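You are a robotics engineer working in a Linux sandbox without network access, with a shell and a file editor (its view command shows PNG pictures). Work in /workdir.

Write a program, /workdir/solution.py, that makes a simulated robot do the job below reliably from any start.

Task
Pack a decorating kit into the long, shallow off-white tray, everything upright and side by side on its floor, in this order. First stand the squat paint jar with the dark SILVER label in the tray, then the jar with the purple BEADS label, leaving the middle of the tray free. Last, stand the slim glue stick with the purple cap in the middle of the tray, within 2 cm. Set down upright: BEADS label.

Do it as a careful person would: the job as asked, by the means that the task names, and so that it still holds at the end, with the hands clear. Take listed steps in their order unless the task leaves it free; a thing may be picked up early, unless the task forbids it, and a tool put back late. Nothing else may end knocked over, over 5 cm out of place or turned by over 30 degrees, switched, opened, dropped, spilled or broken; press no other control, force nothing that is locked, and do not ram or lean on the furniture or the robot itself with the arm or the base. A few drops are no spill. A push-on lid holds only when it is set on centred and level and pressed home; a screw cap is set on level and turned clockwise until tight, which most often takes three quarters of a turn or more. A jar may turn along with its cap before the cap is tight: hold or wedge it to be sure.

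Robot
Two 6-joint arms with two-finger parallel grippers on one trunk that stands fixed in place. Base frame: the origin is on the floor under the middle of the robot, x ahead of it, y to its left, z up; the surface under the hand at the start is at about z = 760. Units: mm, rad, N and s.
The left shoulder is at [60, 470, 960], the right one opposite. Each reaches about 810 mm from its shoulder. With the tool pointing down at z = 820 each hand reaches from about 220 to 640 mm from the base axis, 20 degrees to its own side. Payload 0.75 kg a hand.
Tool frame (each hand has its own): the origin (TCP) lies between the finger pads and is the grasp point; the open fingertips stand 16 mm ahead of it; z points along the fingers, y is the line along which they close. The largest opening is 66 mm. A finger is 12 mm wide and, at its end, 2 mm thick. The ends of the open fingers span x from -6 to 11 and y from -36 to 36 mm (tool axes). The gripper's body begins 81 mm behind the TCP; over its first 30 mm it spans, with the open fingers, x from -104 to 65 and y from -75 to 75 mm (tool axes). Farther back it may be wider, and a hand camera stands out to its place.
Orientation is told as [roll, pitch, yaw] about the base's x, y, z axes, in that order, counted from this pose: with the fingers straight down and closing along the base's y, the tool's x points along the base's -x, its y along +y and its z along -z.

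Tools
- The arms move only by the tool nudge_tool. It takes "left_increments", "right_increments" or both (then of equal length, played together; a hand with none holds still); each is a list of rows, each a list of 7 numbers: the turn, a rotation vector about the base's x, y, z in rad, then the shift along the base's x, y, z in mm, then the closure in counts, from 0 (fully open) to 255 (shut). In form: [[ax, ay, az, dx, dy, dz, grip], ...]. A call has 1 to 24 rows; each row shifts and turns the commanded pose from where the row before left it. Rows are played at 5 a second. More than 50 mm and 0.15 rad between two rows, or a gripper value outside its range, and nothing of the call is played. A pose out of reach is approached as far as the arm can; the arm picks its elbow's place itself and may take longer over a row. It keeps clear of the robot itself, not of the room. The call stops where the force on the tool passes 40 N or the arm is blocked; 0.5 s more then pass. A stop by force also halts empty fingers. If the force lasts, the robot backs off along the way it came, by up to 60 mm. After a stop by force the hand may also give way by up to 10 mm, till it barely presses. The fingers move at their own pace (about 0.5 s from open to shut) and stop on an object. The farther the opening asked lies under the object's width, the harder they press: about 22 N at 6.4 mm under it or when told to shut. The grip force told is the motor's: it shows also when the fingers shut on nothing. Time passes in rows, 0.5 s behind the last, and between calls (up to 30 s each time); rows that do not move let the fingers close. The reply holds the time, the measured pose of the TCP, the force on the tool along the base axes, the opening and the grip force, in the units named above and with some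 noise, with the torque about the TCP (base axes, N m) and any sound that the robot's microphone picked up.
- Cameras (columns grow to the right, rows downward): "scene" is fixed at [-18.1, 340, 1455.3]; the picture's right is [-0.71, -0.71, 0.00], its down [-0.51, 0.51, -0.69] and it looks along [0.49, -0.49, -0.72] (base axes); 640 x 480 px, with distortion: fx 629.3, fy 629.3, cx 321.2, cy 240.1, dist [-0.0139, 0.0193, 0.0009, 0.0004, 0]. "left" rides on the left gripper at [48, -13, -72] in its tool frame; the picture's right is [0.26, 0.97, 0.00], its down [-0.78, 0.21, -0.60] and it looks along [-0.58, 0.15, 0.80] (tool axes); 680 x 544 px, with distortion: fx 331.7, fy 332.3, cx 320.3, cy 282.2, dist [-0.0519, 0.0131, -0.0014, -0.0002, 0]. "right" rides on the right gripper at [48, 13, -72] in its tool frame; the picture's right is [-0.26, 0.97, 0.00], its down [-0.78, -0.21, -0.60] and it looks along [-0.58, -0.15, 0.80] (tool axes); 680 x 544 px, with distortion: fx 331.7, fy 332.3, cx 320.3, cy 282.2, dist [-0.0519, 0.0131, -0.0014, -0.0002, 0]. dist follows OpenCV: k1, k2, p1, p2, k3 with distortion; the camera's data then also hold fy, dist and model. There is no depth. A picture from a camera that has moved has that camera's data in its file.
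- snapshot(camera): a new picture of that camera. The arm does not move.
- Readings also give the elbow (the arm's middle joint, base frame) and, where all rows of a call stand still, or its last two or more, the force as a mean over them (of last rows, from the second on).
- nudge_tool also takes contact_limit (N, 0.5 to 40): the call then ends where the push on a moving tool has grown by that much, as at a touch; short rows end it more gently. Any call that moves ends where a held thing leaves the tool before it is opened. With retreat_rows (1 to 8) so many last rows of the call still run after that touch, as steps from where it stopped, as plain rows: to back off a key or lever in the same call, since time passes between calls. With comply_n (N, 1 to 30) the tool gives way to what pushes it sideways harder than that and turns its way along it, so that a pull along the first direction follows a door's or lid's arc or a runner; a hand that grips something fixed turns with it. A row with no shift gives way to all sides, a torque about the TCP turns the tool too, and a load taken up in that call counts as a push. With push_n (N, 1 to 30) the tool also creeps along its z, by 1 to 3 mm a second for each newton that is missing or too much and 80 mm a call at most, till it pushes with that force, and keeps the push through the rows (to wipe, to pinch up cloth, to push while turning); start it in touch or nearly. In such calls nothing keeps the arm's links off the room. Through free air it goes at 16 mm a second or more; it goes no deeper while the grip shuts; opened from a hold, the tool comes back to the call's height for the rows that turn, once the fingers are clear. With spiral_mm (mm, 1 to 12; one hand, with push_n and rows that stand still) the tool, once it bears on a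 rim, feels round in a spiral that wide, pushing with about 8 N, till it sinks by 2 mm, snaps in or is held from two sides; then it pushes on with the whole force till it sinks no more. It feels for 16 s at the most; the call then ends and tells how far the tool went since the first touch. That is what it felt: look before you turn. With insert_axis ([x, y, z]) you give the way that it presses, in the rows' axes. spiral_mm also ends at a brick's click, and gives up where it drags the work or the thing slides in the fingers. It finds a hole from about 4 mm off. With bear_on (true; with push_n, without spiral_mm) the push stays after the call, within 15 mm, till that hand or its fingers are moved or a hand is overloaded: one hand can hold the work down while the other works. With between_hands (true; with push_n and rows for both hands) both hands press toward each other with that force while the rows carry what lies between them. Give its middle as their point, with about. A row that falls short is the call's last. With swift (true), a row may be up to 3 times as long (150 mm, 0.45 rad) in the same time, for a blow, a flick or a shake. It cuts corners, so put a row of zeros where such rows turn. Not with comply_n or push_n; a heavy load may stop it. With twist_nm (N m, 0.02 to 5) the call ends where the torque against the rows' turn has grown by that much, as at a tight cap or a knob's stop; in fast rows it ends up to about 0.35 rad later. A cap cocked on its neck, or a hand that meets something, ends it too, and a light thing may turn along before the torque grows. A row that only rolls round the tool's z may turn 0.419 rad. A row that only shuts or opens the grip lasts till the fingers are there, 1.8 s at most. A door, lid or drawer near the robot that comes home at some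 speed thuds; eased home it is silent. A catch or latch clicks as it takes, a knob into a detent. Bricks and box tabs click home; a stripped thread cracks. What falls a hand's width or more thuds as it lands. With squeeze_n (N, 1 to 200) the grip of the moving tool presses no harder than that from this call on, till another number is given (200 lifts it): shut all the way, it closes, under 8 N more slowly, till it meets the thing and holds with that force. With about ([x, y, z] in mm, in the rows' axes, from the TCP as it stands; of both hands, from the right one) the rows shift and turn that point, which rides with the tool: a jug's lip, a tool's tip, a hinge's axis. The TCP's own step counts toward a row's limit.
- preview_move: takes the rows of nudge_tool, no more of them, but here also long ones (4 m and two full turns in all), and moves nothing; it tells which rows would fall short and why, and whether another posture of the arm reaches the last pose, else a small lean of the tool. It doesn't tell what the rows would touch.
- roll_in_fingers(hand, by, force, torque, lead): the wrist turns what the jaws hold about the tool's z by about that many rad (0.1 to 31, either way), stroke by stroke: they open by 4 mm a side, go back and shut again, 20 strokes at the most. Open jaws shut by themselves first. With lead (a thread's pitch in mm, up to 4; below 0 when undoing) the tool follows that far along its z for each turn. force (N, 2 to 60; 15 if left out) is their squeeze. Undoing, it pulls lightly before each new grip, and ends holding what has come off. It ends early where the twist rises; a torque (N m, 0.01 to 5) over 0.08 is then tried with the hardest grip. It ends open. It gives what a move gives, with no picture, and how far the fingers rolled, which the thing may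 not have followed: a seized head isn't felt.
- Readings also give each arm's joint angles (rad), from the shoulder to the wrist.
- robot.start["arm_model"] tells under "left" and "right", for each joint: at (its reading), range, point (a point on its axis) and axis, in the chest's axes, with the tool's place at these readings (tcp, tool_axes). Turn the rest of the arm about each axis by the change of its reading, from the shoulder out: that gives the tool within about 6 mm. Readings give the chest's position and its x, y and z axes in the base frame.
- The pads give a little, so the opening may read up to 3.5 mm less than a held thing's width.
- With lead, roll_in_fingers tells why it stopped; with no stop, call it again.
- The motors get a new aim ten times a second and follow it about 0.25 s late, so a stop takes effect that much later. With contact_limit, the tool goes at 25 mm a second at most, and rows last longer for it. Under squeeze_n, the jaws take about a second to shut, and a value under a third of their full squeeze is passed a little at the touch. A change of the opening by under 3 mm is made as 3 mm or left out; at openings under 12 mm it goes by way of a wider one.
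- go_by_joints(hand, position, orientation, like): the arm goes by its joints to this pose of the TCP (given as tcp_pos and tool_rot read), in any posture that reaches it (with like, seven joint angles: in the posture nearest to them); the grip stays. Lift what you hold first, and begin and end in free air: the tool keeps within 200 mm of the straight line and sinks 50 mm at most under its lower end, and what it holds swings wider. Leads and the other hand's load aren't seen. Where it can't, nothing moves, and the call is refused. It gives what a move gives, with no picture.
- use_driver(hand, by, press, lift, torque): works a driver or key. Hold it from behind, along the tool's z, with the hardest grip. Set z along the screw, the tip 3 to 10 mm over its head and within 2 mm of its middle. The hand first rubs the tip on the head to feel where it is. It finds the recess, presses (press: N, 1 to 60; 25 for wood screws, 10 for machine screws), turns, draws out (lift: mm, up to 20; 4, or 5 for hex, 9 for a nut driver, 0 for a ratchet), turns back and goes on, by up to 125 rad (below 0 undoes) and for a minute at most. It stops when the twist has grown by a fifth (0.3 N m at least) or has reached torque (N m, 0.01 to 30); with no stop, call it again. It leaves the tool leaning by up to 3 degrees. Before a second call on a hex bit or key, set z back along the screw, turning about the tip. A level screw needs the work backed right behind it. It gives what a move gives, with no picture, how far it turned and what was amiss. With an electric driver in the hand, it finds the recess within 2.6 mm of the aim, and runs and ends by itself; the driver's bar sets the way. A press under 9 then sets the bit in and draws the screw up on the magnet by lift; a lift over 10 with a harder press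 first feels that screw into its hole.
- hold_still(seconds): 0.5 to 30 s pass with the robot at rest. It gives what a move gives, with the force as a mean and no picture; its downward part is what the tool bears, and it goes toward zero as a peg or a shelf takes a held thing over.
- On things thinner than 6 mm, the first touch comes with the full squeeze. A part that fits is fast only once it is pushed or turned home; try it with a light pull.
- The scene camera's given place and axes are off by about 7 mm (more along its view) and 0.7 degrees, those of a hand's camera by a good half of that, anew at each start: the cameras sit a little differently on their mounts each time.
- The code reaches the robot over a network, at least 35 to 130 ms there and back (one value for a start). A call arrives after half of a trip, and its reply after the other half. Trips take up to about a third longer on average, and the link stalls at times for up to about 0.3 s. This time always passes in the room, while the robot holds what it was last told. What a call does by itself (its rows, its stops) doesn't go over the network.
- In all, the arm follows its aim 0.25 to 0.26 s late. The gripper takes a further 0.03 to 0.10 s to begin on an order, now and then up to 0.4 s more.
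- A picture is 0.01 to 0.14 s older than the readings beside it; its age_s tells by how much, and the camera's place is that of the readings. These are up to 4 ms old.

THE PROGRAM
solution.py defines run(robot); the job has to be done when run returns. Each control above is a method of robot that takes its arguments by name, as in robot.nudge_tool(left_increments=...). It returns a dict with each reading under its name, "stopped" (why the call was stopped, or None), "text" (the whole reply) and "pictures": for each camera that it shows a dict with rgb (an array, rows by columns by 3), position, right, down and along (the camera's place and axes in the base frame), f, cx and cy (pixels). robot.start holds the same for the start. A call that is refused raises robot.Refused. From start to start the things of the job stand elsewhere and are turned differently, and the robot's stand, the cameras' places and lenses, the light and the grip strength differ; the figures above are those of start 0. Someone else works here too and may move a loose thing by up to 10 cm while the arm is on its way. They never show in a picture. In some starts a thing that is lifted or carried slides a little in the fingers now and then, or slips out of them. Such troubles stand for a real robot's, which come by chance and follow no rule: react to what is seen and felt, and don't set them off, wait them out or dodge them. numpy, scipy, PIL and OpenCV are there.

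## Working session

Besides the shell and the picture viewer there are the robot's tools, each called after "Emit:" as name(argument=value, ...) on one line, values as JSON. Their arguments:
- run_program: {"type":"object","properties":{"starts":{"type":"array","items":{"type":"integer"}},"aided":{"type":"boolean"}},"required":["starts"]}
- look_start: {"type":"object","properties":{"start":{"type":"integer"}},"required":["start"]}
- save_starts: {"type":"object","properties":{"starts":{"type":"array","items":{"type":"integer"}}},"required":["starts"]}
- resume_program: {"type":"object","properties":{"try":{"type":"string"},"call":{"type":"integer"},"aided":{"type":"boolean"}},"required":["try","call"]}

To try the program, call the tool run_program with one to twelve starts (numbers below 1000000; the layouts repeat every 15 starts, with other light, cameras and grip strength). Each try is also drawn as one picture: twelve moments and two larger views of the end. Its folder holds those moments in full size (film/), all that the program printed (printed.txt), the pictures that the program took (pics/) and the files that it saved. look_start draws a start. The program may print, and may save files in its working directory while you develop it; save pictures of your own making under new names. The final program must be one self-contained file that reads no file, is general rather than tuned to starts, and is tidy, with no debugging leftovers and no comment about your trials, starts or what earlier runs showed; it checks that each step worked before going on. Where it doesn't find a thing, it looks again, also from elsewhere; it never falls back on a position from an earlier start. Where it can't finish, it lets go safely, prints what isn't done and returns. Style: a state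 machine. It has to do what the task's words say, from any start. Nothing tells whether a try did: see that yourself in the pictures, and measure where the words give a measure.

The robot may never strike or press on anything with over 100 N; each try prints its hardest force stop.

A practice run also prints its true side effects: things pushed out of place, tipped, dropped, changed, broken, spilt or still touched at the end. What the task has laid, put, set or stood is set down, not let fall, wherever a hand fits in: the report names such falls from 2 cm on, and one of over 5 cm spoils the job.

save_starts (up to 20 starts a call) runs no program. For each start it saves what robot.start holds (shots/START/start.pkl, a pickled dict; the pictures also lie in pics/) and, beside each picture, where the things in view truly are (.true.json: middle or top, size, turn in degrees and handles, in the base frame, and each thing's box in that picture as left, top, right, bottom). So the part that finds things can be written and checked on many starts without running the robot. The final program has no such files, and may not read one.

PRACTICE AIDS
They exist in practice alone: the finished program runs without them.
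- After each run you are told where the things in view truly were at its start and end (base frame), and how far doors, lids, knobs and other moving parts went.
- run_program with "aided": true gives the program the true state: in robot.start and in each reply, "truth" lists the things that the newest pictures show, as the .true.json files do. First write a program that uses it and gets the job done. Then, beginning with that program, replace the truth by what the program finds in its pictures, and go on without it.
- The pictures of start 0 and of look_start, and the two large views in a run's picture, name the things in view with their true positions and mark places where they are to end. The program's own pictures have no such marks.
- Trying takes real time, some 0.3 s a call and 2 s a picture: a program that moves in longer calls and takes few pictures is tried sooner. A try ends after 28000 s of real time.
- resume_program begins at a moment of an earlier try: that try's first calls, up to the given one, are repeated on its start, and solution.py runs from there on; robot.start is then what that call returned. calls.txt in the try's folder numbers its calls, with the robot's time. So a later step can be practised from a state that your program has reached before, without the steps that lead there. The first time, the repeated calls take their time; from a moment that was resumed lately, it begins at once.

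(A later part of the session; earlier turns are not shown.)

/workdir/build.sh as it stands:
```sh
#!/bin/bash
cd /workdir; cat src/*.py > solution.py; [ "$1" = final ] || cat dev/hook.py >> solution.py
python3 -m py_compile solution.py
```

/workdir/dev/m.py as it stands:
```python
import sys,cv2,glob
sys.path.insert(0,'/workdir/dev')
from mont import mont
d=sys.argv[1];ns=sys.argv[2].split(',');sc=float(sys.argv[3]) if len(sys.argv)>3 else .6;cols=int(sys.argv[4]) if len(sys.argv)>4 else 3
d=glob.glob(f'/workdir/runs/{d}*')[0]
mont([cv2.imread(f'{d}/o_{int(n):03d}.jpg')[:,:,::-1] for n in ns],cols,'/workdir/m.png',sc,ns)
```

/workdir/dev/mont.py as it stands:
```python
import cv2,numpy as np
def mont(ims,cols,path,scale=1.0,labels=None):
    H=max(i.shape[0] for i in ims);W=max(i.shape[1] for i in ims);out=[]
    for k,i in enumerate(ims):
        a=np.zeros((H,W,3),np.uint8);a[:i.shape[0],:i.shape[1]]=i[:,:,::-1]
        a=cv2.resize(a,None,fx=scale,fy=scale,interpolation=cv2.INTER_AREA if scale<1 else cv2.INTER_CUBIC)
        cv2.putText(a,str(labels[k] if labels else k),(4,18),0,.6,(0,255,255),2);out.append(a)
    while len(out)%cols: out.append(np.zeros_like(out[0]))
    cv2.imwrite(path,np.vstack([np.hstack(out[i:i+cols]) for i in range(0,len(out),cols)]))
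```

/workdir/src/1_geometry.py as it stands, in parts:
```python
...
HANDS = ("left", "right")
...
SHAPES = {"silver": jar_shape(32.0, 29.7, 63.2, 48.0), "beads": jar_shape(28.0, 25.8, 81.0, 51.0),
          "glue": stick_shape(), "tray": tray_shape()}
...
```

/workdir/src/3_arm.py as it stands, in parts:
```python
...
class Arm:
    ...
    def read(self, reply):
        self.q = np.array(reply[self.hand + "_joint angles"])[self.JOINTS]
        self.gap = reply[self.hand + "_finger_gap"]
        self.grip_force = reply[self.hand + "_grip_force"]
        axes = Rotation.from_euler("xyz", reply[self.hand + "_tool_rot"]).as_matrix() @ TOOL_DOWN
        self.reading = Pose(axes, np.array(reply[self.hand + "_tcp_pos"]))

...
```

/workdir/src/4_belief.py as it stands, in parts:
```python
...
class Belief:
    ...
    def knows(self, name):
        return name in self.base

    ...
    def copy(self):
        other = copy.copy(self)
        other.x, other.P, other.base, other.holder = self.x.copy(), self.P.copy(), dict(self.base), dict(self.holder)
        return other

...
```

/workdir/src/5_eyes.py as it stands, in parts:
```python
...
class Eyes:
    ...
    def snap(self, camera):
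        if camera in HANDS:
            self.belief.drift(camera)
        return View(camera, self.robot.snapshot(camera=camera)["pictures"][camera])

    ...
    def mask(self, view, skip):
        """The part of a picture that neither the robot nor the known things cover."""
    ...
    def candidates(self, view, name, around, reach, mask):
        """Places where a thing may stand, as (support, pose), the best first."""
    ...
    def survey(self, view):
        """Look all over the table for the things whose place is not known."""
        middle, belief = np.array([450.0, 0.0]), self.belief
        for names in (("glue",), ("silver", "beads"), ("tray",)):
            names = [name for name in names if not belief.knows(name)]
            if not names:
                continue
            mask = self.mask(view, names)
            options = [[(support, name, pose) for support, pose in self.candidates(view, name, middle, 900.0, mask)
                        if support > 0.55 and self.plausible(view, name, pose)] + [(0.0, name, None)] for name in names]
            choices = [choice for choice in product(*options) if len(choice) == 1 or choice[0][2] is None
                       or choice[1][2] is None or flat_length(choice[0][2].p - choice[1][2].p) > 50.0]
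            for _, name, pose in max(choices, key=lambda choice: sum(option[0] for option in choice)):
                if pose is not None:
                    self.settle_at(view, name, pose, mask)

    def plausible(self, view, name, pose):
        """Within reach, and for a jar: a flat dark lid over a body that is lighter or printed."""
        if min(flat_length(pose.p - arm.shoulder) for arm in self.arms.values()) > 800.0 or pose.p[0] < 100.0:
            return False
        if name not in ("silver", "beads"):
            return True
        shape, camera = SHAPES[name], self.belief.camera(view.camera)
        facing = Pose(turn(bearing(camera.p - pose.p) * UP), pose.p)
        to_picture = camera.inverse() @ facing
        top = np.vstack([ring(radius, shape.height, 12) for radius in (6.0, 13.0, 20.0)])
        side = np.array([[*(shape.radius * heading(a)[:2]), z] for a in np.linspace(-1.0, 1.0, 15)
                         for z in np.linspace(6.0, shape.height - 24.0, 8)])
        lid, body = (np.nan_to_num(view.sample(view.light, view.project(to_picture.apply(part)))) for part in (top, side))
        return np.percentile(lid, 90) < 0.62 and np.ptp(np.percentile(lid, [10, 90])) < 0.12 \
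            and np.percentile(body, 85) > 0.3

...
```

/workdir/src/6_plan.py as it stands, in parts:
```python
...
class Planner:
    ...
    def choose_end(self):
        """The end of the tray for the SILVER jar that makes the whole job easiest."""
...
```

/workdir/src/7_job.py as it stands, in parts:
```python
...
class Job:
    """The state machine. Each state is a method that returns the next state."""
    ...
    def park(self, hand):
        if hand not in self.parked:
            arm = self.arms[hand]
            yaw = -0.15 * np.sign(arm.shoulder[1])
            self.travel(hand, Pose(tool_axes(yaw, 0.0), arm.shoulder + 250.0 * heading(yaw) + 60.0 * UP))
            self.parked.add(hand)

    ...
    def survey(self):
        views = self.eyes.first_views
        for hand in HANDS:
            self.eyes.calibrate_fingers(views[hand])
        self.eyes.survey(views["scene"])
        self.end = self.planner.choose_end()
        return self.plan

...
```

```bash
cd /workdir && grep -B7 RESULT runs/008_start0/dbg.txt | grep -v -e move -e RELEASE | sed -e 's/inhand.*gap/gap/' | cut -c1-420
```

```text
   #22 look l s:seen(0.97/67/0) t:seen(0.97/58/1)  gap57.2 intray[-3.7 -1.6 16.6] tilt1.2  TRUE[-2.5 -1.3] z15 t1 tray[476.0, 39.0],-73,t0
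   #23 dip 29 got [  0  11  11   0 -14  -1]  gap57.2 intray[-1.6 -0.6  7. ] tilt0.9
   #24 look l s:seen(0.97/67/0) t:miss(0.45/29/0)  gap57.2 intray[-1.7 -0.6  7. ] tilt0.9  TRUE[-1.   0.3] z7 t1 tray[477.0, 39.0],-73,t2
   #28 look l s:seen(0.67/38/2) t:seen(0.93/112/1)  gap66.1 intray[-2.9  0.8  3.4] tilt0.5  TRUE[-1.9  0.6] z3 t5 tray[477.0, 39.0],-73,t0
RESULT 0 0  TRUE[-1.9  0.6] z3 t5 tray[477.0, 39.0],-73,t0 {'name': 'silver paint jar', 'centre': [477.0, 37.0, 796.0], 'size': [64.0, 64.0, 60.0], 'yaw': -98.0, 'tilt': 5, 'foot_top_z': [763.0, 829.0]}
--
   #46 look l s:seen(0.95/68/0) t:seen(0.81/68/0)  gap57.2 intray[34.5 -2.3 22.5] tilt1.3  TRUE[35.1 -1.3] z21 t2 tray[479.0, 40.0],-73,t0
   #47 dip 42 got [ 0 26  3  0 -5  0]  gap57.2 intray[38.5 -0.   7. ] tilt0.2
   #48 look l s:seen(0.95/68/0) t:seen(0.66/67/1)  gap57.2 intray[38.6  0.1  7.2] tilt0.1  TRUE[38.9  0.7] z7 t1 tray[479.0, 40.0],-73,t0
   #52 look l s:seen(0.70/41/2) t:seen(0.96/120/1)  gap66.1 intray[37.  -0.7  4.1] tilt0.1  TRUE[38.9 -0. ] z7 t1 tray[479.0, 40.0],-72,t0
RESULT 38 0  TRUE[38.9 -0. ] z7 t1 tray[479.0, 40.0],-72,t0 {'name': 'silver paint jar', 'centre': [467.0, 77.0, 797.0], 'size': [64.0, 64.0, 60.0], 'yaw': -96.0, 'tilt': 1, 'foot_top_z': [767.0, 828.0]}
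--
   #74 look l s:seen(0.97/68/0) t:seen(0.78/77/4)  gap57.2 intray[38.1 -3.1 17.7] tilt1.8  TRUE[38.3 -1.9] z16 t2 tray[479.0, 44.0],-72,t0
   #75 dip 33 got [  0  23 -11  -7   7   2]  gap57.2 intray[40.7 -3.6  8. ] tilt1.6
   #80 look l s:seen(0.83/50/2) t:seen(0.94/111/4)  gap66.1 intray[39.8  1.8  2.9] tilt0.3  TRUE[39.8  0.4] z2 t5 tray[480.0, 45.0],-73,t0
RESULT 43 0  TRUE[39.8  0.4] z2 t5 tray[480.0, 45.0],-73,t0 {'name': 'silver paint jar', 'centre': [468.0, 83.0, 796.0], 'size': [64.0, 64.0, 60.0], 'yaw': -95.0, 'tilt': 5, 'foot_top_z': [762.0, 829.0]}
--
   #100 look l s:seen(0.85/70/0) t:seen(0.85/90/0)  gap57.4 intray[42.4 -2.8 23.2] tilt1.6  TRUE[43.4 -1.8] z23 t2 tray[483.0, 46.0],-73,t0
   #101 dip 43 got [ 0 29  2  2 -1  0]  gap57.4 intray[47.1  0.6  6.5] tilt0.3
   #102 look l s:seen(0.86/69/0) t:seen(0.82/95/4)  gap57.4 intray[47.1 -0.2  6.6] tilt0.3  TRUE[47.4  1.2] z7 t1 tray[483.0, 46.0],-73,t0
   #106 look l s:seen(0.84/54/1) t:seen(0.95/122/1)  gap66.1 intray[46.1 -0.3  3.6] tilt0.0  TRUE[47.4  1.2] z7 t1 tray[483.0, 46.0],-73,t0
RESULT 46 0  TRUE[47.4  1.2] z7 t1 tray[483.0, 46.0],-73,t0 {'name': 'silver paint jar', 'centre': [468.0, 91.0, 797.0], 'size': [64.0, 64.0, 60.0], 'yaw': -94.0, 'tilt': 1, 'foot_top_z': [767.0, 828.0]}
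--
   #124 look l s:seen(0.89/66/0) t:seen(0.88/95/3)  gap57.2 intray[46.5 -1.3 19.5] tilt1.0  TRUE[46.8 -0.7] z20 t0 tray[483.0, 47.0],-73,t0
   #125 dip 37 got [ 0 26 -5  0  3  0]  gap57.2 intray[49.8  0.6  6.5] tilt0.4
   #126 look l s:seen(0.89/66/0) t:seen(0.81/91/3)  gap57.2 intray[49.5  0.1  6.9] tilt0.4  TRUE[49.  -1.2] z7 t1 tray[482.0, 47.0],-72,t0
   #130 look l s:seen(0.84/50/1) t:seen(0.96/118/2)  gap66.1 intray[48.1 -1.2  3.8] tilt0.0  TRUE[49.  -1.2] z7 t1 tray[482.0, 47.0],-72,t0
RESULT 50 0  TRUE[49.  -1.2] z7 t1 tray[482.0, 47.0],-72,t0 {'name': 'silver paint jar', 'centre': [468.0, 94.0, 797.0], 'size': [64.0, 64.0, 60.0], 'yaw': -94.0, 'tilt': 1, 'foot_top_z': [767.0, 828.0]}
--
   #149 look l s:seen(0.93/66/0) t:seen(0.78/80/2)  gap57.2 intray[41.5  1.2 21.1] tilt1.0  TRUE[42.3  1.7] z21 t1 tray[482.0, 46.0],-73,t0
   #150 dip 39 got [ 0 21  4  2  2 -1]  gap57.2 intray[46.4  4.4  8.1] tilt0.5
   #151 look l s:seen(0.93/66/0) t:miss(0.29/23/0)  gap57.2 intray[46.4  4.5  8.1] tilt0.6  TRUE[45.8  2.7] z8 t1 tray[481.0, 46.0],-73,t5
   #155 look l s:seen(0.78/44/3) t:seen(0.57/67/22)  gap66.1 intray[46.7 -1.8  3.8] tilt0.4  TRUE[47.1 -1.4] z2 t5 tray[480.0, 46.0],-71,t0
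RESULT 44 2  TRUE[47.1 -1.4] z2 t5 tray[480.0, 46.0],-71,t0 {'name': 'silver paint jar', 'centre': [466.0, 91.0, 796.0], 'size': [64.0, 64.0, 60.0], 'yaw': -93.0, 'tilt': 5, 'foot_top_z': [762.0, 829.0]}
--
   #180 dip 14 got [ 0  0  2  0 -3  0]  gap57.4 intray[43.   0.1  6.4] tilt1.8
   #181 look l s:seen(0.92/66/0) t:seen(0.90/96/0)  gap57.4 intray[43.2  0.2  6.4] tilt1.5  TRUE[44.  -0.6] z6 t1 tray[482.0, 45.0],-72,t0
   #185 look l s:seen(0.85/44/2) t:seen(0.90/104/1)  gap66.1 intray[42.9 -1.   3.7] tilt0.1  TRUE[44.  -0.6] z6 t1 tray[482.0, 45.0],-72,t0
RESULT 44 -2  TRUE[44.  -0.6] z6 t1 tray[482.0, 45.0],-72,t0 {'name': 'silver paint jar', 'centre': [469.0, 87.0, 797.0], 'size': [64.0, 64.0, 60.0], 'yaw': -92.0, 'tilt': 1, 'foot_top_z': [766.0, 828.0]}
--
   #203 look l s:seen(0.82/64/0) t:seen(0.87/88/1)  gap57.2 intray[39.8  2.4 21.4] tilt1.5  TRUE[40.5  1.6] z22 t1 tray[481.0, 45.0],-72,t0
   #204 dip 40 got [ -5  33 -14   0   7   0]  gap57.2 intray[43.8  1.5  7. ] tilt0.4
   #205 look l s:seen(0.83/64/0) t:miss(0.25/21/2)  gap57.2 intray[43.8  1.5  7. ] tilt0.4  TRUE[43.3  0.6] z7 t2 tray[481.0, 45.0],-72,t3
   #209 look l s:seen(0.82/49/4) t:seen(0.83/106/10)  gap66.1 intray[44.2 -2.1  3.3] tilt0.3  TRUE[44.  -0.6] z2 t5 tray[480.0, 45.0],-72,t0
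RESULT 44 4  TRUE[44.  -0.6] z2 t5 tray[480.0, 45.0],-72,t0 {'name': 'silver paint jar', 'centre': [467.0, 87.0, 796.0], 'size': [64.0, 64.0, 60.0], 'yaw': -92.0, 'tilt': 5, 'foot_top_z': [762.0, 829.0]}
```

```bash
cd /workdir
cat > dev/t_cand.py <<'E'
import sys,pickle,json,time,glob
exec(''.join(open(f).read() for f in sorted(glob.glob('/workdir/src/*.py'))))
np.set_printoptions(precision=0,suppress=True,linewidth=200)
NAMES=dict(silver='silver paint jar',beads='bead jar',glue='glue stick',tray='emblem tray')
class Rb: Refused=KeyError
ims=[]
for a in sys.argv[1:]:
    i,n=a.split(':')
    s=pickle.load(open(f'/workdir/shots/{i}/start.pkl','rb'));rb=Rb();rb.start=s
    T={t['name']:t for t in json.load(open(f'/workdir/shots/{i}/pics/000_scene.true.json'))['things'] if 'centre' in t}
    j=Job(rb);v=j.eyes.first_views['scene'];B=j.belief;m=j.eyes.mask(v,[n])
    c=j.eyes.candidates(v,n,np.array([450,0]),900,m)
    print(a,T.get(NAMES[n],{}).get('centre'),[(round(sc,2),p.p[:2].round(),bool(j.eyes.plausible(v,n,p))) for sc,p in c])
    im=s['pictures']['scene']['rgb'].copy();im[m<.5]=im[m<.5]//2+np.array([60,0,0],np.uint8);ims.append(im)
from mont import mont
mont(ims,3,'/workdir/m.png',.66,sys.argv[1:])
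E
python3 dev/t_cand.py 2:tray 12:tray 23:tray 39:tray 22:silver 27:silver 24:glue 38:beads
```

```text
2:tray [512.0, 86.0, 766.0] [(np.float64(0.52), array([531.,  64.]), True), (np.float64(0.35), array([521.,  84.]), True), (np.float64(0.3), array([519.,  84.]), True)]
12:tray [578.0, 636.0, 766.0] [(np.float64(0.53), array([586., 634.]), True), (np.float64(0.31), array([201., 665.]), True)]
23:tray [474.0, -318.0, 766.0] [(np.float64(0.45), array([ 476., -311.]), True), (np.float64(0.41), array([ 471., -314.]), True), (np.float64(0.38), array([ 471., -316.]), True), (np.float64(0.28), array([ 475., -261.]), True)]
39:tray [543.0, 23.0, 766.0] [(np.float64(0.51), array([542.,  15.]), True), (np.float64(0.33), array([-395., -218.]), False), (np.float64(0.32), array([-396., -225.]), False), (np.float64(0.32), array([-395., -221.]), False)]
22:silver [430.0, 290.0, 790.0] [(np.float64(0.72), array([731., -58.]), True)]
27:silver [430.0, 790.0, 790.0] [(np.float64(1.0), array([742., 423.]), True), (np.float64(0.98), array([409., 793.]), True), (np.float64(0.5), array([398., 496.]), True)]
24:glue [423.0, -19.0, 808.0] [(np.float64(0.55), array([424., -30.]), True)]
38:beads [297.0, -382.0, 799.0] [(np.float64(0.51), array([ 528., -160.]), True)]
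```

View /workdir/m.png

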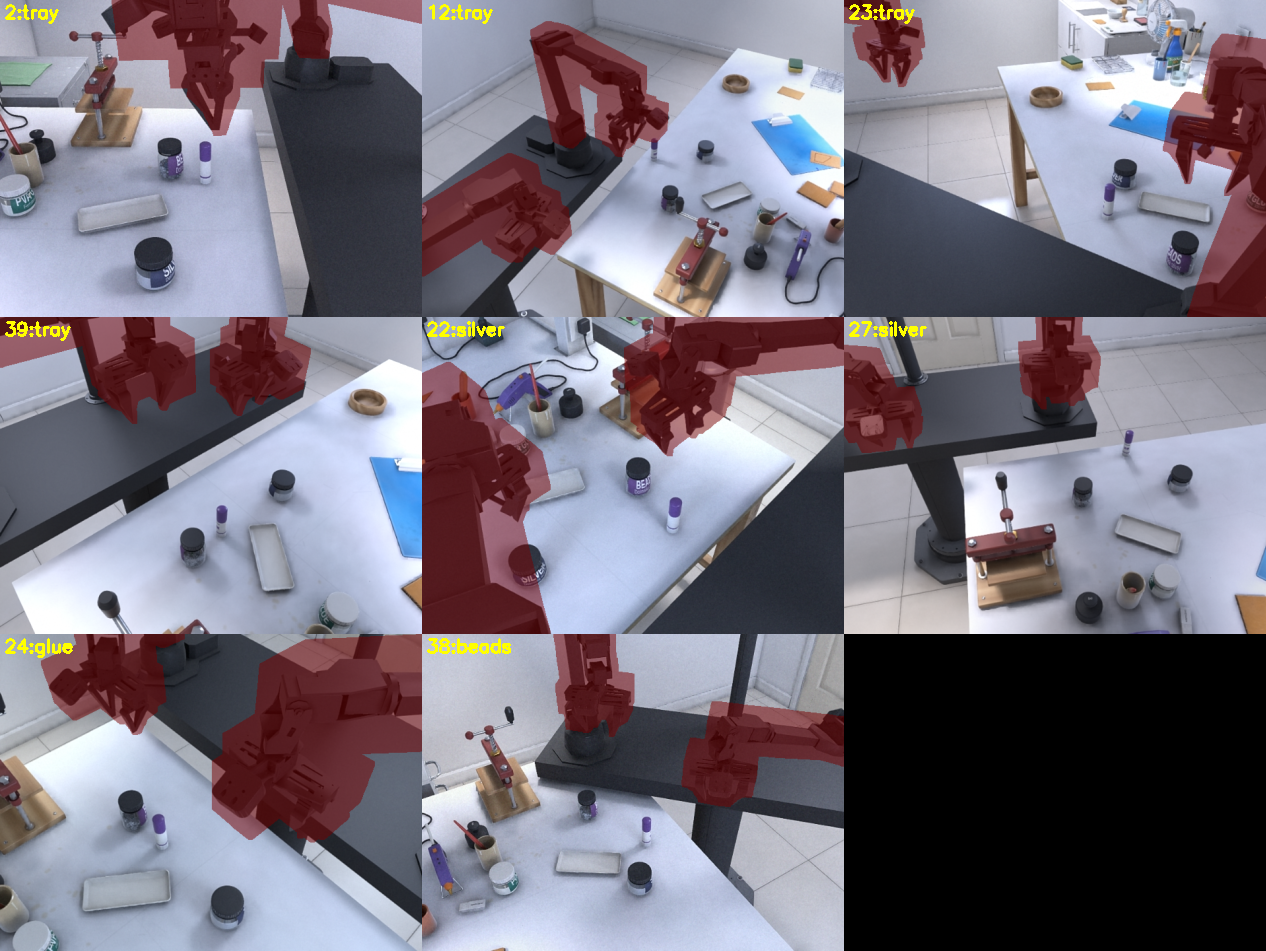

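```bash
cd /workdir && python3 - <<'E'
import re
p='src/5_eyes.py';s=open(p).read()
s=s.replace("if support > 0.55 and self.plausible(view, name, pose)]","if support > 0.4 and self.plausible(view, name, pose)]")
s=s.replace("for arm in self.arms.values()) > 800.0","for arm in self.arms.values()) > 660.0")
open(p,'w').write(s)
p='src/7_job.py';s=open(p).read()
s=s.replace("""        self.end = self.planner.choose_end()
""","""        if not all(self.belief.knows(name) for name in SHAPES):
            for hand in HANDS:
                self.park(hand)
            self.eyes.survey(self.eyes.snap("scene"))
        self.end = self.planner.choose_end()
""")
open(p,'w').write(s)
E
./build.sh
cat > dev/s.py <<'E'
# short digest of runs: python3 dev/s.py 009 010 ...
import sys,glob,re
for a in sys.argv[1:]:
  for d in sorted(glob.glob(f'/workdir/runs/{a}*')):
    L=open(d+'/dbg.txt').read().split('\n');print('==',d.split('/')[-1])
    for k,l in enumerate(L):
        if l.startswith('APPROACH'): print(' ',l)
        elif 'STOPPED' in l or 'TEXT' in l or 'Error' in l or ':move' in l: print(' ',re.sub(r'inhand.*?gap','gap',l)[:230])
        elif l.startswith('RELEASE'): print('   ',re.sub(r'.*intray','intray',L[k-1])[:130])
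E
```

```text
(no output)
```

Emit:
run_program(starts=[1,2,3,4,5,6,7,8], aided=true)

```text
start 1: the program ran to its end; ended at 126 s after 88 calls; force stops 0; side effects: none; picture: runs/009_start1/film.png
truly, at the start (base frame, mm): silver paint jar middle [430.0, 190.0, 790.0], turned -90.0 degrees; emblem tray top [549.0, 83.0, 763.0], turned 69.0 degrees; bead jar middle [430.0, -110.0, 799.0], turned -90.0 degrees; glue stick middle [366.0, 11.0, 808.0], turned -1.0 degrees; bead jar lid middle [430.0, -110.0, 835.0], turned -90.0 degrees; silver paint jar lid middle [430.0, 190.0, 817.0], turned -90.0 degrees; press screw middle [600.0, -325.0, 1000.0], turned to 0.0 degrees (shut 0.0, open 1800.0); press yoke middle [615.0, -325.0, 870.0], slid to 0.0 (shut 0.0, open 60.0); emblem tray middle [549.0, 83.0, 766.0], turned 69.0 degrees; press platen middle [615.0, -325.0, 844.0], slid to -0.0 (shut 0.0, open 14.0)
truly, at the end (base frame, mm): silver paint jar middle [567.0, 124.0, 796.0], turned -86.0 degrees; emblem tray top [550.0, 80.0, 763.0], turned 68.0 degrees; bead jar middle [534.0, 32.0, 803.0], turned -89.0 degrees; glue stick middle [553.0, 81.0, 812.0], turned -28.0 degrees; press screw middle [600.0, -325.0, 1000.0], turned to 0.0 degrees (shut 0.0, open 1800.0); press yoke middle [615.0, -325.0, 870.0], slid to 0.0 (shut 0.0, open 60.0); press platen middle [615.0, -325.0, 844.0], slid to -0.0 (shut 0.0, open 14.0); press-out ring middle [350.0, 750.0, 775.0], turned -90.0 degrees; board clip middle [615.0, 564.0, 776.0], turned to -0.0 degrees (shut 0.0, open 28.0); silver paint jar lid middle [565.0, 125.0, 823.0], turned -86.0 degrees
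truly, parts that move: press screw turns from 0 (shut) to 1800 (open) degrees: 0 at the start, 0 to 0 on the way, 0 at the end; press yoke slides from 0 (shut) to 60 (open) mm: 0 at the start, 0 to 0 on the way, 0 at the end; press platen slides from 0 (shut) to 14 (open) mm: -0 at the start, -0 to -0 on the way, -0 at the end; board clip turns from 0 (shut) to 28 (open) degrees: -0 at the start, -0 to -0 on the way, -0 at the end; glue gun switch slides from 0 (shut) to 7 (open) mm: 0 at the start, 0 to 0 on the way, 0 at the end; glue gun trigger turns from 0 (shut) to 16 (open) degrees: -0 at the start, -0 to -0 on the way, -0 at the end

start 2: the program ran to its end; ended at 96 s after 73 calls; force stops 0; side effects: none; picture: runs/009_start2/film.png
truly, at the start (base frame, mm): silver paint jar middle [430.0, 240.0, 790.0], turned -90.0 degrees; emblem tray top [512.0, 86.0, 763.0], turned -162.0 degrees; bead jar middle [430.0, -60.0, 799.0], turned -90.0 degrees; glue stick middle [352.0, -34.0, 808.0], turned 21.0 degrees; bead jar lid middle [430.0, -60.0, 835.0], turned -90.0 degrees; silver paint jar lid middle [430.0, 240.0, 817.0], turned -90.0 degrees; emblem tray middle [512.0, 86.0, 766.0], turned -162.0 degrees; press screw middle [600.0, -275.0, 1000.0], turned to 0.0 degrees (shut 0.0, open 1800.0); press yoke middle [615.0, -275.0, 870.0], slid to 0.0 (shut 0.0, open 60.0); press platen middle [615.0, -275.0, 844.0], slid to -0.0 (shut 0.0, open 14.0); glue brush middle [751.0, -35.0, 848.0], turned 60.0 degrees; glue brush pot middle [735.0, -25.0, 802.0], turned -90.0 degrees; glue jar lid middle [725.0, 65.0, 817.0], turned -80.0 degrees; iron weight middle [745.0, -125.0, 796.0], turned -90.0 degrees; glue jar middle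 [725.0, 65.0, 790.0], turned -80.0 degrees
truly, at the end (base frame, mm): silver paint jar middle [466.0, 69.0, 796.0], turned -99.0 degrees; emblem tray top [512.0, 84.0, 763.0], turned -161.0 degrees; bead jar middle [560.0, 103.0, 803.0], turned -71.0 degrees; glue stick middle [512.0, 86.0, 812.0], turned 87.0 degrees; press screw middle [600.0, -275.0, 1000.0], turned to 0.0 degrees (shut 0.0, open 1800.0); press yoke middle [615.0, -275.0, 870.0], slid to 0.0 (shut 0.0, open 60.0); press platen middle [615.0, -275.0, 844.0], slid to -0.0 (shut 0.0, open 14.0); board clip middle [615.0, 614.0, 776.0], turned to -0.0 degrees (shut 0.0, open 28.0); silver paint jar lid middle [466.0, 71.0, 823.0], turned -99.0 degrees
truly, parts that move: press screw turns from 0 (shut) to 1800 (open) degrees: 0 at the start, 0 to 0 on the way, 0 at the end; press yoke slides from 0 (shut) to 60 (open) mm: 0 at the start, 0 to 0 on the way, 0 at the end; press platen slides from 0 (shut) to 14 (open) mm: -0 at the start, -0 to -0 on the way, -0 at the end; board clip turns from 0 (shut) to 28 (open) degrees: -0 at the start, -0 to -0 on the way, -0 at the end; glue gun switch slides from 0 (shut) to 7 (open) mm: 0 at the start, 0 to 0 on the way, 0 at the end

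start 3: the program ran to its end; ended at 113 s after 83 calls; force stops 0; side effects: none; picture: runs/009_start3/film.png
truly, at the start (base frame, mm): silver paint jar middle [430.0, 190.0, 790.0], turned -90.0 degrees; emblem tray top [498.0, 34.0, 763.0], turned -120.0 degrees; bead jar middle [430.0, -110.0, 799.0], turned -90.0 degrees; glue stick middle [360.0, 17.0, 808.0], turned 118.0 degrees; bead jar lid middle [430.0, -110.0, 835.0], turned -90.0 degrees; silver paint jar lid middle [430.0, 190.0, 817.0], turned -90.0 degrees; press screw middle [600.0, -325.0, 1000.0], turned to 0.0 degrees (shut 0.0, open 1800.0); emblem tray middle [498.0, 34.0, 766.0], turned -120.0 degrees; press yoke middle [615.0, -325.0, 870.0], slid to 0.0 (shut 0.0, open 60.0); press platen middle [615.0, -325.0, 844.0], slid to -0.0 (shut 0.0, open 14.0)
truly, at the end (base frame, mm): silver paint jar middle [525.0, 73.0, 797.0], turned -93.0 degrees; emblem tray top [501.0, 33.0, 763.0], turned -122.0 degrees; bead jar middle [474.0, -11.0, 803.0], turned -87.0 degrees; glue stick middle [499.0, 32.0, 812.0], turned 108.0 degrees; press screw middle [600.0, -325.0, 1000.0], turned to 0.0 degrees (shut 0.0, open 1800.0); press yoke middle [615.0, -325.0, 870.0], slid to 0.0 (shut 0.0, open 60.0); press platen middle [615.0, -325.0, 844.0], slid to -0.0 (shut 0.0, open 14.0)
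truly, parts that move: press screw turns from 0 (shut) to 1800 (open) degrees: 0 at the start, 0 to 0 on the way, 0 at the end; press yoke slides from 0 (shut) to 60 (open) mm: 0 at the start, 0 to 0 on the way, 0 at the end; press platen slides from 0 (shut) to 14 (open) mm: -0 at the start, -0 to -0 on the way, -0 at the end; board clip turns from 0 (shut) to 28 (open) degrees: -0 at the start, -0 to -0 on the way, -0 at the end; glue gun switch slides from 0 (shut) to 7 (open) mm: 0 at the start, 0 to 0 on the way, 0 at the end; hot-melt stick slides from 0 (shut) to 64 (open) mm: 0 at the start, 0 to 0 on the way, 0 at the end

start 4: the program ran to its end; ended at 62 s after 42 calls; force stops 0; side effects: none; picture: runs/009_start4/film.png
truly, at the start (base frame, mm): silver paint jar middle [430.0, 240.0, 790.0], turned -90.0 degrees; emblem tray top [568.0, 122.0, 763.0], turned -147.0 degrees; bead jar middle [430.0, -60.0, 799.0], turned -90.0 degrees; glue stick middle [433.0, 32.0, 808.0], turned -92.0 degrees; bead jar lid middle [430.0, -60.0, 835.0], turned -90.0 degrees; silver paint jar lid middle [430.0, 240.0, 817.0], turned -90.0 degrees; press screw middle [600.0, -275.0, 1000.0], turned to 0.0 degrees (shut 0.0, open 1800.0); press yoke middle [615.0, -275.0, 870.0], slid to 0.0 (shut 0.0, open 60.0); emblem tray middle [568.0, 122.0, 766.0], turned -147.0 degrees; press platen middle [615.0, -275.0, 844.0], slid to -0.0 (shut 0.0, open 14.0); glue brush middle [751.0, -35.0, 848.0], turned 60.0 degrees; glue jar lid middle [725.0, 65.0, 817.0], turned -80.0 degrees
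truly, at the end (base frame, mm): silver paint jar middle [527.0, 95.0, 796.0], turned -93.0 degrees; emblem tray top [568.0, 121.0, 763.0], turned -147.0 degrees; bead jar middle [422.0, -67.0, 799.0], turned -89.0 degrees; glue stick middle [433.0, 32.0, 808.0], turned -92.0 degrees; bead jar lid middle [422.0, -67.0, 835.0], turned -89.0 degrees; silver paint jar lid middle [526.0, 96.0, 823.0], turned -93.0 degrees; emblem tray middle [568.0, 121.0, 766.0], turned -147.0 degrees; press yoke middle [615.0, -275.0, 870.0], slid to 0.0 (shut 0.0, open 60.0); press platen middle [615.0, -275.0, 844.0], slid to -0.0 (shut 0.0, open 14.0); press screw middle [600.0, -275.0, 1000.0], turned to 0.0 degrees (shut 0.0, open 1800.0); glue brush pot middle [735.0, -25.0, 802.0], turned -90.0 degrees; glue brush middle [751.0, -35.0, 848.0], turned 60.0 degrees; glue jar lid middle [725.0, 65.0, 817.0], turned -80.0 degrees; glue jar middle [725.0, 65.0, 790.0], turned -80.0 degrees; iron weight middle [745.0, -125.0, 796.0], turned -90.0 degrees; hot-melt stick middle [851.0, -102.0, 851.0], slid to 0.0 (shut 0.0, open 64.0)
truly, parts that move: press screw turns from 0 (shut) to 1800 (open) degrees: 0 at the start, 0 to 0 on the way, 0 at the end; press yoke slides from 0 (shut) to 60 (open) mm: 0 at the start, 0 to 0 on the way, 0 at the end; press platen slides from 0 (shut) to 14 (open) mm: -0 at the start, -0 to -0 on the way, -0 at the end; glue gun switch slides from 0 (shut) to 7 (open) mm: 0 at the start, 0 to 0 on the way, 0 at the end; glue gun trigger turns from 0 (shut) to 16 (open) degrees: -0 at the start, -0 to -0 on the way, -0 at the end; hot-melt stick slides from 0 (shut) to 64 (open) mm: 0 at the start, 0 to 0 on the way, 0 at the end

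    self.move(hand, [self.belief.pose(hand).shifted(40.0 * UP)], 10.0)
    ~~~~~~~~~^^^^^^^^^^^^^^^^^^^^^^^^^^^^^^^^^^^^^^^^^^^^^^^^^^^^^^^^^
  File "solution.py", line 1122, in f
    r=o(s,*a,**k)
  File "solution.py", line 957, in move
    arm.follow(path)
    ~~~~~~~~~~^^^^^^
  File "solution.py", line 437, in follow
    self.play(commands, rests=1)
    ~~~~~~~~~^^^^^^^^^^^^^^^^^^^
  File "solution.py", line 425, in play
    raise MotionStopped(reply["stopped"])
<run_path>.MotionStopped: stopped in row 5 (left hand): the held thing left the tool; the commanded pose is now the measured one

start 5: the program ran to its end; ended at 118 s after 85 calls; force stops 0; side effects: none; picture: runs/009_start5/film.png
truly, at the start (base frame, mm): silver paint jar middle [430.0, 190.0, 790.0], turned -90.0 degrees; emblem tray top [495.0, 59.0, 763.0], turned 175.0 degrees; bead jar middle [430.0, -110.0, 799.0], turned -90.0 degrees; glue stick middle [391.0, -32.0, 808.0], turned -68.0 degrees; bead jar lid middle [430.0, -110.0, 835.0], turned -90.0 degrees; silver paint jar lid middle [430.0, 190.0, 817.0], turned -90.0 degrees; press screw middle [600.0, -325.0, 1000.0], turned to 0.0 degrees (shut 0.0, open 1800.0); emblem tray middle [495.0, 59.0, 766.0], turned 175.0 degrees; press yoke middle [615.0, -325.0, 870.0], slid to 0.0 (shut 0.0, open 60.0); press platen middle [615.0, -325.0, 844.0], slid to -0.0 (shut 0.0, open 14.0)
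truly, at the end (base frame, mm): silver paint jar middle [545.0, 52.0, 797.0], turned -92.0 degrees; emblem tray top [498.0, 58.0, 763.0], turned 173.0 degrees; bead jar middle [446.0, 67.0, 803.0], turned -80.0 degrees; glue stick middle [494.0, 58.0, 812.0], turned -40.0 degrees; press screw middle [600.0, -325.0, 1000.0], turned to 0.0 degrees (shut 0.0, open 1800.0); press yoke middle [615.0, -325.0, 870.0], slid to 0.0 (shut 0.0, open 60.0); press platen middle [615.0, -325.0, 844.0], slid to -0.0 (shut 0.0, open 14.0); bead jar lid middle [446.0, 67.0, 839.0], turned -80.0 degrees
truly, parts that move: press screw turns from 0 (shut) to 1800 (open) degrees: 0 at the start, 0 to 0 on the way, 0 at the end; press yoke slides from 0 (shut) to 60 (open) mm: 0 at the start, 0 to 0 on the way, 0 at the end; press platen slides from 0 (shut) to 14 (open) mm: -0 at the start, -0 to -0 on the way, -0 at the end; glue gun switch slides from 0 (shut) to 7 (open) mm: 0 at the start, 0 to 0 on the way, 0 at the end; board clip turns from 0 (shut) to 28 (open) degrees: -0 at the start, -0 to -0 on the way, -0 at the end

start 6: the program ran to its end; ended at 110 s after 85 calls; force stops 0; side effects: none; picture: runs/009_start6/film.png
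truly, at the start (base frame, mm): silver paint jar middle [430.0, 240.0, 790.0], turned -90.0 degrees; emblem tray top [571.0, 122.0, 763.0], turned 97.0 degrees; bead jar middle [430.0, -60.0, 799.0], turned -90.0 degrees; glue stick middle [420.0, 55.0, 808.0], turned 4.0 degrees; bead jar lid middle [430.0, -60.0, 835.0], turned -90.0 degrees; silver paint jar lid middle [430.0, 240.0, 817.0], turned -90.0 degrees; press screw middle [600.0, -275.0, 1000.0], turned to 0.0 degrees (shut 0.0, open 1800.0); press yoke middle [615.0, -275.0, 870.0], slid to 0.0 (shut 0.0, open 60.0); press platen middle [615.0, -275.0, 844.0], slid to -0.0 (shut 0.0, open 14.0); emblem tray middle [571.0, 122.0, 766.0], turned 97.0 degrees; glue brush middle [751.0, -34.0, 848.0], turned 60.0 degrees; glue brush pot middle [735.0, -25.0, 802.0], turned -90.0 degrees; glue jar lid middle [725.0, 65.0, 817.0], turned -80.0 degrees; iron weight middle [745.0, -125.0, 796.0], turned -90.0 degrees
truly, at the end (base frame, mm): silver paint jar middle [569.0, 171.0, 796.0], turned -91.0 degrees; bead jar middle [581.0, 74.0, 803.0], turned -72.0 degrees; glue stick middle [575.0, 124.0, 812.0], turned -11.0 degrees; press screw middle [600.0, -275.0, 1000.0], turned to 0.0 degrees (shut 0.0, open 1800.0); press yoke middle [615.0, -275.0, 870.0], slid to 0.0 (shut 0.0, open 60.0); press platen middle [615.0, -275.0, 844.0], slid to -0.0 (shut 0.0, open 14.0); silver paint jar lid middle [566.0, 171.0, 823.0], turned -91.0 degrees; board clip middle [615.0, 614.0, 776.0], turned to -0.0 degrees (shut 0.0, open 28.0)
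truly, parts that move: press screw turns from 0 (shut) to 1800 (open) degrees: 0 at the start, 0 to 0 on the way, 0 at the end; press yoke slides from 0 (shut) to 60 (open) mm: 0 at the start, 0 to 0 on the way, 0 at the end; press platen slides from 0 (shut) to 14 (open) mm: -0 at the start, -0 to -0 on the way, -0 at the end; board clip turns from 0 (shut) to 28 (open) degrees: -0 at the start, -0 to -0 on the way, -0 at the end; glue gun switch slides from 0 (shut) to 7 (open) mm: 0 at the start, 0 to 0 on the way, 0 at the end; glue gun trigger turns from 0 (shut) to 16 (open) degrees: -0 at the start, -0 to -0 on the way, -0 at the end; hot-melt stick slides from 0 (shut) to 64 (open) mm: 0 at the start, 0 to 0 on the way, 0 at the end

start 7: the program ran to its end; ended at 109 s after 81 calls; force stops 0; side effects: none; picture: runs/009_start7/film.png
truly, at the start (base frame, mm): silver paint jar middle [430.0, 290.0, 790.0], turned -90.0 degrees; emblem tray top [576.0, 141.0, 763.0], turned 64.0 degrees; bead jar middle [430.0, -10.0, 799.0], turned -90.0 degrees; glue stick middle [303.0, 14.0, 808.0], turned 12.0 degrees; bead jar lid middle [430.0, -10.0, 835.0], turned -90.0 degrees; silver paint jar lid middle [430.0, 290.0, 817.0], turned -90.0 degrees; press screw middle [600.0, -225.0, 1000.0], turned to 0.0 degrees (shut 0.0, open 1800.0); press yoke middle [615.0, -225.0, 870.0], slid to 0.0 (shut 0.0, open 60.0); press platen middle [615.0, -225.0, 844.0], slid to -0.0 (shut 0.0, open 14.0); emblem tray middle [576.0, 141.0, 766.0], turned 64.0 degrees; glue brush middle [751.0, 16.0, 848.0], turned 60.0 degrees; glue brush pot middle [735.0, 25.0, 802.0], turned -90.0 degrees; glue jar lid middle [725.0, 115.0, 817.0], turned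 -80.0 degrees; iron weight middle [745.0, -75.0, 796.0], turned -90.0 degrees; glue jar middle [725.0, 115.0, 790.0], turned -80.0 degrees
truly, at the end (base frame, mm): silver paint jar middle [598.0, 184.0, 797.0], turned -93.0 degrees; emblem tray top [577.0, 141.0, 763.0], turned 64.0 degrees; bead jar middle [556.0, 97.0, 803.0], turned -75.0 degrees; glue stick middle [578.0, 139.0, 812.0], turned -4.0 degrees; press screw middle [600.0, -225.0, 1000.0], turned to 0.0 degrees (shut 0.0, open 1800.0); press yoke middle [615.0, -225.0, 870.0], slid to 0.0 (shut 0.0, open 60.0); press platen middle [615.0, -225.0, 844.0], slid to -0.0 (shut 0.0, open 14.0); silver paint jar lid middle [597.0, 184.0, 824.0], turned -93.0 degrees
truly, parts that move: press screw turns from 0 (shut) to 1800 (open) degrees: 0 at the start, 0 to 0 on the way, 0 at the end; press yoke slides from 0 (shut) to 60 (open) mm: 0 at the start, 0 to 0 on the way, 0 at the end; press platen slides from 0 (shut) to 14 (open) mm: -0 at the start, -0 to -0 on the way, -0 at the end; glue gun switch slides from 0 (shut) to 7 (open) mm: 0 at the start, 0 to 0 on the way, 0 at the end; glue gun trigger turns from 0 (shut) to 16 (open) degrees: -0 at the start, -0 to -0 on the way, -0 at the end; hot-melt stick slides from 0 (shut) to 64 (open) mm: 0 at the start, 0 to 0 on the way, 0 at the end

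start 8: the program ran to its end; ended at 100 s after 73 calls; force stops 0; side effects: none; picture: runs/009_start8/film.png
truly, at the start (base frame, mm): silver paint jar middle [509.0, -170.0, 790.0], turned -135.0 degrees; emblem tray top [474.0, -318.0, 763.0], turned 102.0 degrees; bead jar middle [297.0, -382.0, 799.0], turned -135.0 degrees; glue stick middle [363.0, -187.0, 808.0], turned -162.0 degrees; bead jar lid middle [297.0, -382.0, 835.0], turned -135.0 degrees; emblem tray middle [474.0, -318.0, 766.0], turned 102.0 degrees; silver paint jar lid middle [509.0, -170.0, 817.0], turned -135.0 degrees; press yoke middle [276.0, -665.0, 870.0], slid to 0.0 (shut 0.0, open 60.0); glue brush middle [542.0, -591.0, 848.0], turned 15.0 degrees; glue jar lid middle [594.0, -502.0, 817.0], turned -125.0 degrees; press platen middle [276.0, -665.0, 844.0], slid to -0.0 (shut 0.0, open 14.0); glue brush pot middle [537.0, -573.0, 802.0], turned -135.0 degrees; glue jar middle [594.0, -502.0, 790.0], turned -125.0 degrees; iron weight middle [474.0, -651.0, 796.0], turned -135.0 degrees; glue gun switch middle [598.0, -677.0, 854.0], slid to 0.0 (shut 0.0, open 7.0); hot glue gun middle [601.0, -672.0, 806.0], turned 45.0 degrees
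truly, at the end (base frame, mm): silver paint jar middle [483.0, -367.0, 795.0], turned -157.0 degrees; emblem tray top [473.0, -319.0, 763.0], turned 101.0 degrees; bead jar middle [464.0, -269.0, 803.0], turned -129.0 degrees; glue stick middle [471.0, -319.0, 812.0], turned -120.0 degrees; press screw middle [265.0, -654.0, 1000.0], turned to 0.0 degrees (shut 0.0, open 1800.0); silver paint jar lid middle [484.0, -367.0, 822.0], turned -157.0 degrees; press yoke middle [276.0, -665.0, 870.0], slid to 0.0 (shut 0.0, open 60.0); bead jar lid middle [464.0, -269.0, 839.0], turned -129.0 degrees; press platen middle [276.0, -665.0, 844.0], slid to -0.0 (shut 0.0, open 14.0); emblem tray middle [473.0, -319.0, 766.0], turned 101.0 degrees; glue brush middle [542.0, -591.0, 848.0], turned 15.0 degrees; glue brush pot middle [537.0, -573.0, 802.0], turned -135.0 degrees; glue jar lid middle [594.0, -502.0, 817.0], turned -125.0 degrees; iron weight middle [474.0, -651.0, 796.0], turned -135.0 degrees; glue jar middle [594.0, -502.0, 790.0], turned -125.0 degrees; hot glue gun middle [601.0, -672.0, 806.0], turned 45.0 degrees
truly, parts that move: press yoke slides from 0 (shut) to 60 (open) mm: 0 at the start, 0 to 0 on the way, 0 at the end; press platen slides from 0 (shut) to 14 (open) mm: -0 at the start, -0 to -0 on the way, -0 at the end; glue gun switch slides from 0 (shut) to 7 (open) mm: 0 at the start, 0 to 0 on the way, 0 at the end; glue gun trigger turns from 0 (shut) to 16 (open) degrees: -0 at the start, -0 to -0 on the way, -0 at the end; press screw turns from 0 (shut) to 1800 (open) degrees: 0 at the start, 0 to 0 on the way, 0 at the end
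```

```bash
cd /workdir && python3 dev/s.py 009 | sed -e 's/ tray\[.*\],/ /' | cut -c1-200; grep -A30 "APPROACH beads" runs/009_start4/dbg.txt | head -22 | cut -c1-210
```

```text
== 009_start1
  APPROACH silver left c0.3 lean15 yaw-37/-34 end1
     #27 look l s:seen(0.78/47/3) t:move(0.96/50/0)  gap57.3 intray[84.   0.9  6.2] tilt1.2  TRUE[47.2  0.7] z4 t3 68,t0
    intray[84.   0.9  6.2] tilt1.2  TRUE[47.2  0.7] z4 t3 68,t0
  APPROACH beads right c1.7 lean25 yaw45/46 end1
     #48 look r b:seen(1.00/40/0) t:move(0.98/47/0) s:seen(0.81/12/1)  gap50.7 intray[-87.6  -0.1  11. ] tilt0.2  TRUE[-88.  -1.] z12 t1 68,t0
     #54 look r b:seen(0.91/32/0) t:move(0.82/67/1)  gap50.7 intray[-52.8   0.3   6.4] tilt6.8  TRUE[-56.5   0.9] z1 t7 68,t0
    intray[-52.8   0.3   6.4] tilt6.8  TRUE[-56.5   0.9] z1 t7 68,t0
  APPROACH glue left c5.4 lean25 yaw-57/-84 end1
    intray[ 1.8 -2.3  5. ] tilt0.2  TRUE[ 1.1 -2.8] z4 t1 68,t0
== 009_start2
  APPROACH silver left c0.0 lean15 yaw-31/-44 end-1
    intray[-48.9  -1.5   7.7] tilt0.7  TRUE[-48.7  -0.2] z7 t1 -161,t1
  APPROACH beads left c0.6 lean25 yaw-56/-37 end-1
    intray[50.4  0.4  4.9] tilt0.2  TRUE[51.6  2.3] z4 t0 -161,t0
  APPROACH glue left c3.1 lean20 yaw-61/4 end-1
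    intray[-0.4  0.4  4.2] tilt0.6  TRUE[0.7 1.9] z4 t1 -161,t0
== 009_start3
  APPROACH silver left c0.1 lean15 yaw-36/-40 end1
     #22 look l s:seen(0.99/67/0) t:move(0.78/71/0)  gap57.3 intray[45.6  0.5  7.7] tilt1.8  TRUE[46.6  0.8] z6 t1 -122,t0
    intray[45.6  0.5  7.7] tilt1.8  TRUE[46.6  0.8] z6 t1 -122,t0
  APPROACH beads right c0.2 lean20 yaw44/48 end1
    intray[-51.9   0.4   4.2] tilt0.5  TRUE[-51.3   1. ] z3 t1 -122,t0
  APPROACH glue right c1.9 lean30 yaw59/49 end1
    intray[-1.6  0.5  3.3] tilt0.2  TRUE[-1.4  0.3] z4 t0 -122,t0
== 009_start4
  APPROACH silver left c0.0 lean15 yaw-31/-38 end-1
    intray[-49.5  -2.2   7.3] tilt1.5  TRUE[-48.3  -0.9] z6 t2 -147,t3
  APPROACH beads left c1.2 lean30 yaw-55/-31 end-1
     #42 STOPPED stopped in row 5 (left hand): the held thing left the tool; the commanded pose is now the measured one
     #42 TEXT stopped in row 5 (left hand): the held thing left the tool; the commanded pose is now the measured one
== 009_start5
  APPROACH silver left c2.2 lean25 yaw-38/-41 end-1
    intray[-50.2   0.7   6.4] tilt2.7  TRUE[-47.4   0.2] z5 t3 173,t0
  APPROACH beads right c2.2 lean25 yaw44/54 end-1
    intray[51.6 -2.1  4.7] tilt1.2  TRUE[50.6 -1.8] z3 t2 173,t0
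  APPROACH glue left c1.4 lean15 yaw-57/-28 end-1
    intray[4.1 0.4 3.3] tilt0.8  TRUE[3.  0.4] z4 t1 173,t0
== 009_start6
  APPROACH silver left c0.0 lean15 yaw-31/-30 end1
     #26 look l s:seen(0.95/62/0) t:move(0.84/106/0)  gap58.0 intray[46.8  0.4  7.1] tilt1.5  TRUE[47.3  0.9] z6 t2 95,t0
    intray[46.8  0.4  7.1] tilt1.5  TRUE[47.3  0.9] z6 t2 95,t0
  APPROACH beads left c1.2 lean30 yaw-55/-37 end1
    intray[-50.   -1.7   4.4] tilt0.5  TRUE[-49.4  -2.7] z4 t1 95,t0
  APPROACH glue left c3.0 lean25 yaw-48/-64 end1
    intray[-2.3 -1.2  5. ] tilt1.3  TRUE[0. 0.] z4 t1 95,t0
== 009_start7
  APPROACH silver left c0.1 lean15 yaw-25/-28 end1
    intray[48.2 -0.8  6.5] tilt0.8  TRUE[47.9 -0. ] z7 t1 64,t0
  APPROACH beads left c0.3 lean20 yaw-52/-37 end1
    intray[-48.4   0.7   4.3] tilt0.4  TRUE[-48.8  -0.4] z4 t0 64,t0
  APPROACH glue left c8.7 lean25 yaw-62/-77 end1
    intray[-2.  -2.7  4.2] tilt1.9  TRUE[-1.8 -0.9] z4 t1 64,t0
== 009_start8
  APPROACH silver right c0.0 lean8 yaw35/15 end-1
    intray[-48.8   0.4   5.7] tilt0.9  TRUE[-48.8   0.3] z5 t1 101,t0
  APPROACH beads right c0.0 lean8 yaw21/27 end-1
    intray[50.2 -1.5  4.6] tilt0.4  TRUE[50.8 -0.7] z3 t1 101,t0
  APPROACH glue right c3.9 lean15 yaw43/85 end-1
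    intray[0.4 1.9 4.9] tilt0.9  TRUE[0.2 1. ] z4 t1 101,t0
APPROACH beads left c1.2 lean30 yaw-55/-31 end-1
   #29 move l [403.8 -25.6 928.2] err(r,t,z) [ 0.1 -1.7  2.3] lead [  0   6 -15  -5   7   1]
   #30 look l b:seen(0.87/41/4) g:seen(0.55/35/1)  inhand[  3.4  -2.2 102.1] gap66.1 intray[-214.7  -76.1    0. ] tilt0.0  TRUE[-214.3  -76.6] z0 t0 tray[568.0, 121.0],-147,t0
   #31 move l [413.6 -41.8 893.5] err(r,t,z) [ 1.5 -1.4 -1.6] lead [  2   0 -18  -9   7  16]
   #32 look l b:seen(0.86/49/0)  inhand[ 1.   1.2 58. ] gap66.1 intray[-214.7  -76.     0. ] tilt0.0  TRUE[-214.3  -76.6] z0 t0 tray[568.0, 121.0],-147,t0
   #33 move l [421.4 -53.1 869.3] err(r,t,z) [-1.9 -1.1 -1.5] lead [ -2   3 -25 -12   4  12]
   #34 look l b:seen(0.81/55/2)  inhand[-1.5  1.1 32.1] gap66.1 intray[-214.6  -75.8    0. ] tilt0.0  TRUE[-214.3  -76.6] z0 t0 tray[568.0, 121.0],-147,t0
GRASP beads 
   #35 trim {0: np.float64(-1.6), 4: np.float64(-7.0)} got [-1  2 -4  8  0 -2]
   #36 trim {0: np.float64(-2.4)} got [ 0  0 -1  0  0  0]
   #37 trim {0: np.float64(-2.4)} got [-2  0  0  2  0 -3]
   #38 move l [430.3 -65.8 841.6] err(r,t,z) [-0.2 -0.5  1.5] lead [  3   7 -29 -13   2  10]
   #39 look l b:seen(0.71/54/2)  inhand[0.3 1.1 0.7] gap66.1 intray[-214.5  -75.6    0. ] tilt0.0  TRUE[-214.3  -76.6] z0 t0 tray[568.0, 121.0],-147,t0
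   #41 look l b:seen(0.89/47/1)  inhand[ 1.  -0.   0.5] gap50.9 intray[-216.3  -75.8   -0.9] tilt0.4  TRUE[-216.2  -77.8] z0 t1 tray[568.0, 121.0],-147,t0
CARRY beads 
   #42 STOPPED stopped in row 5 (left hand): the held thing left the tool; the commanded pose is now the measured one
   #42 TEXT stopped in row 5 (left hand): the held thing left the tool; the commanded pose is now the measured one
Traceback (most recent call last):
  File "solution.py", line 1171, in run
    _G['job']=Job(_Rb(robot));_G['job'].run()
                              ~~~~~~~~~~~~~^^
  File "solution.py", line 937, in run
```

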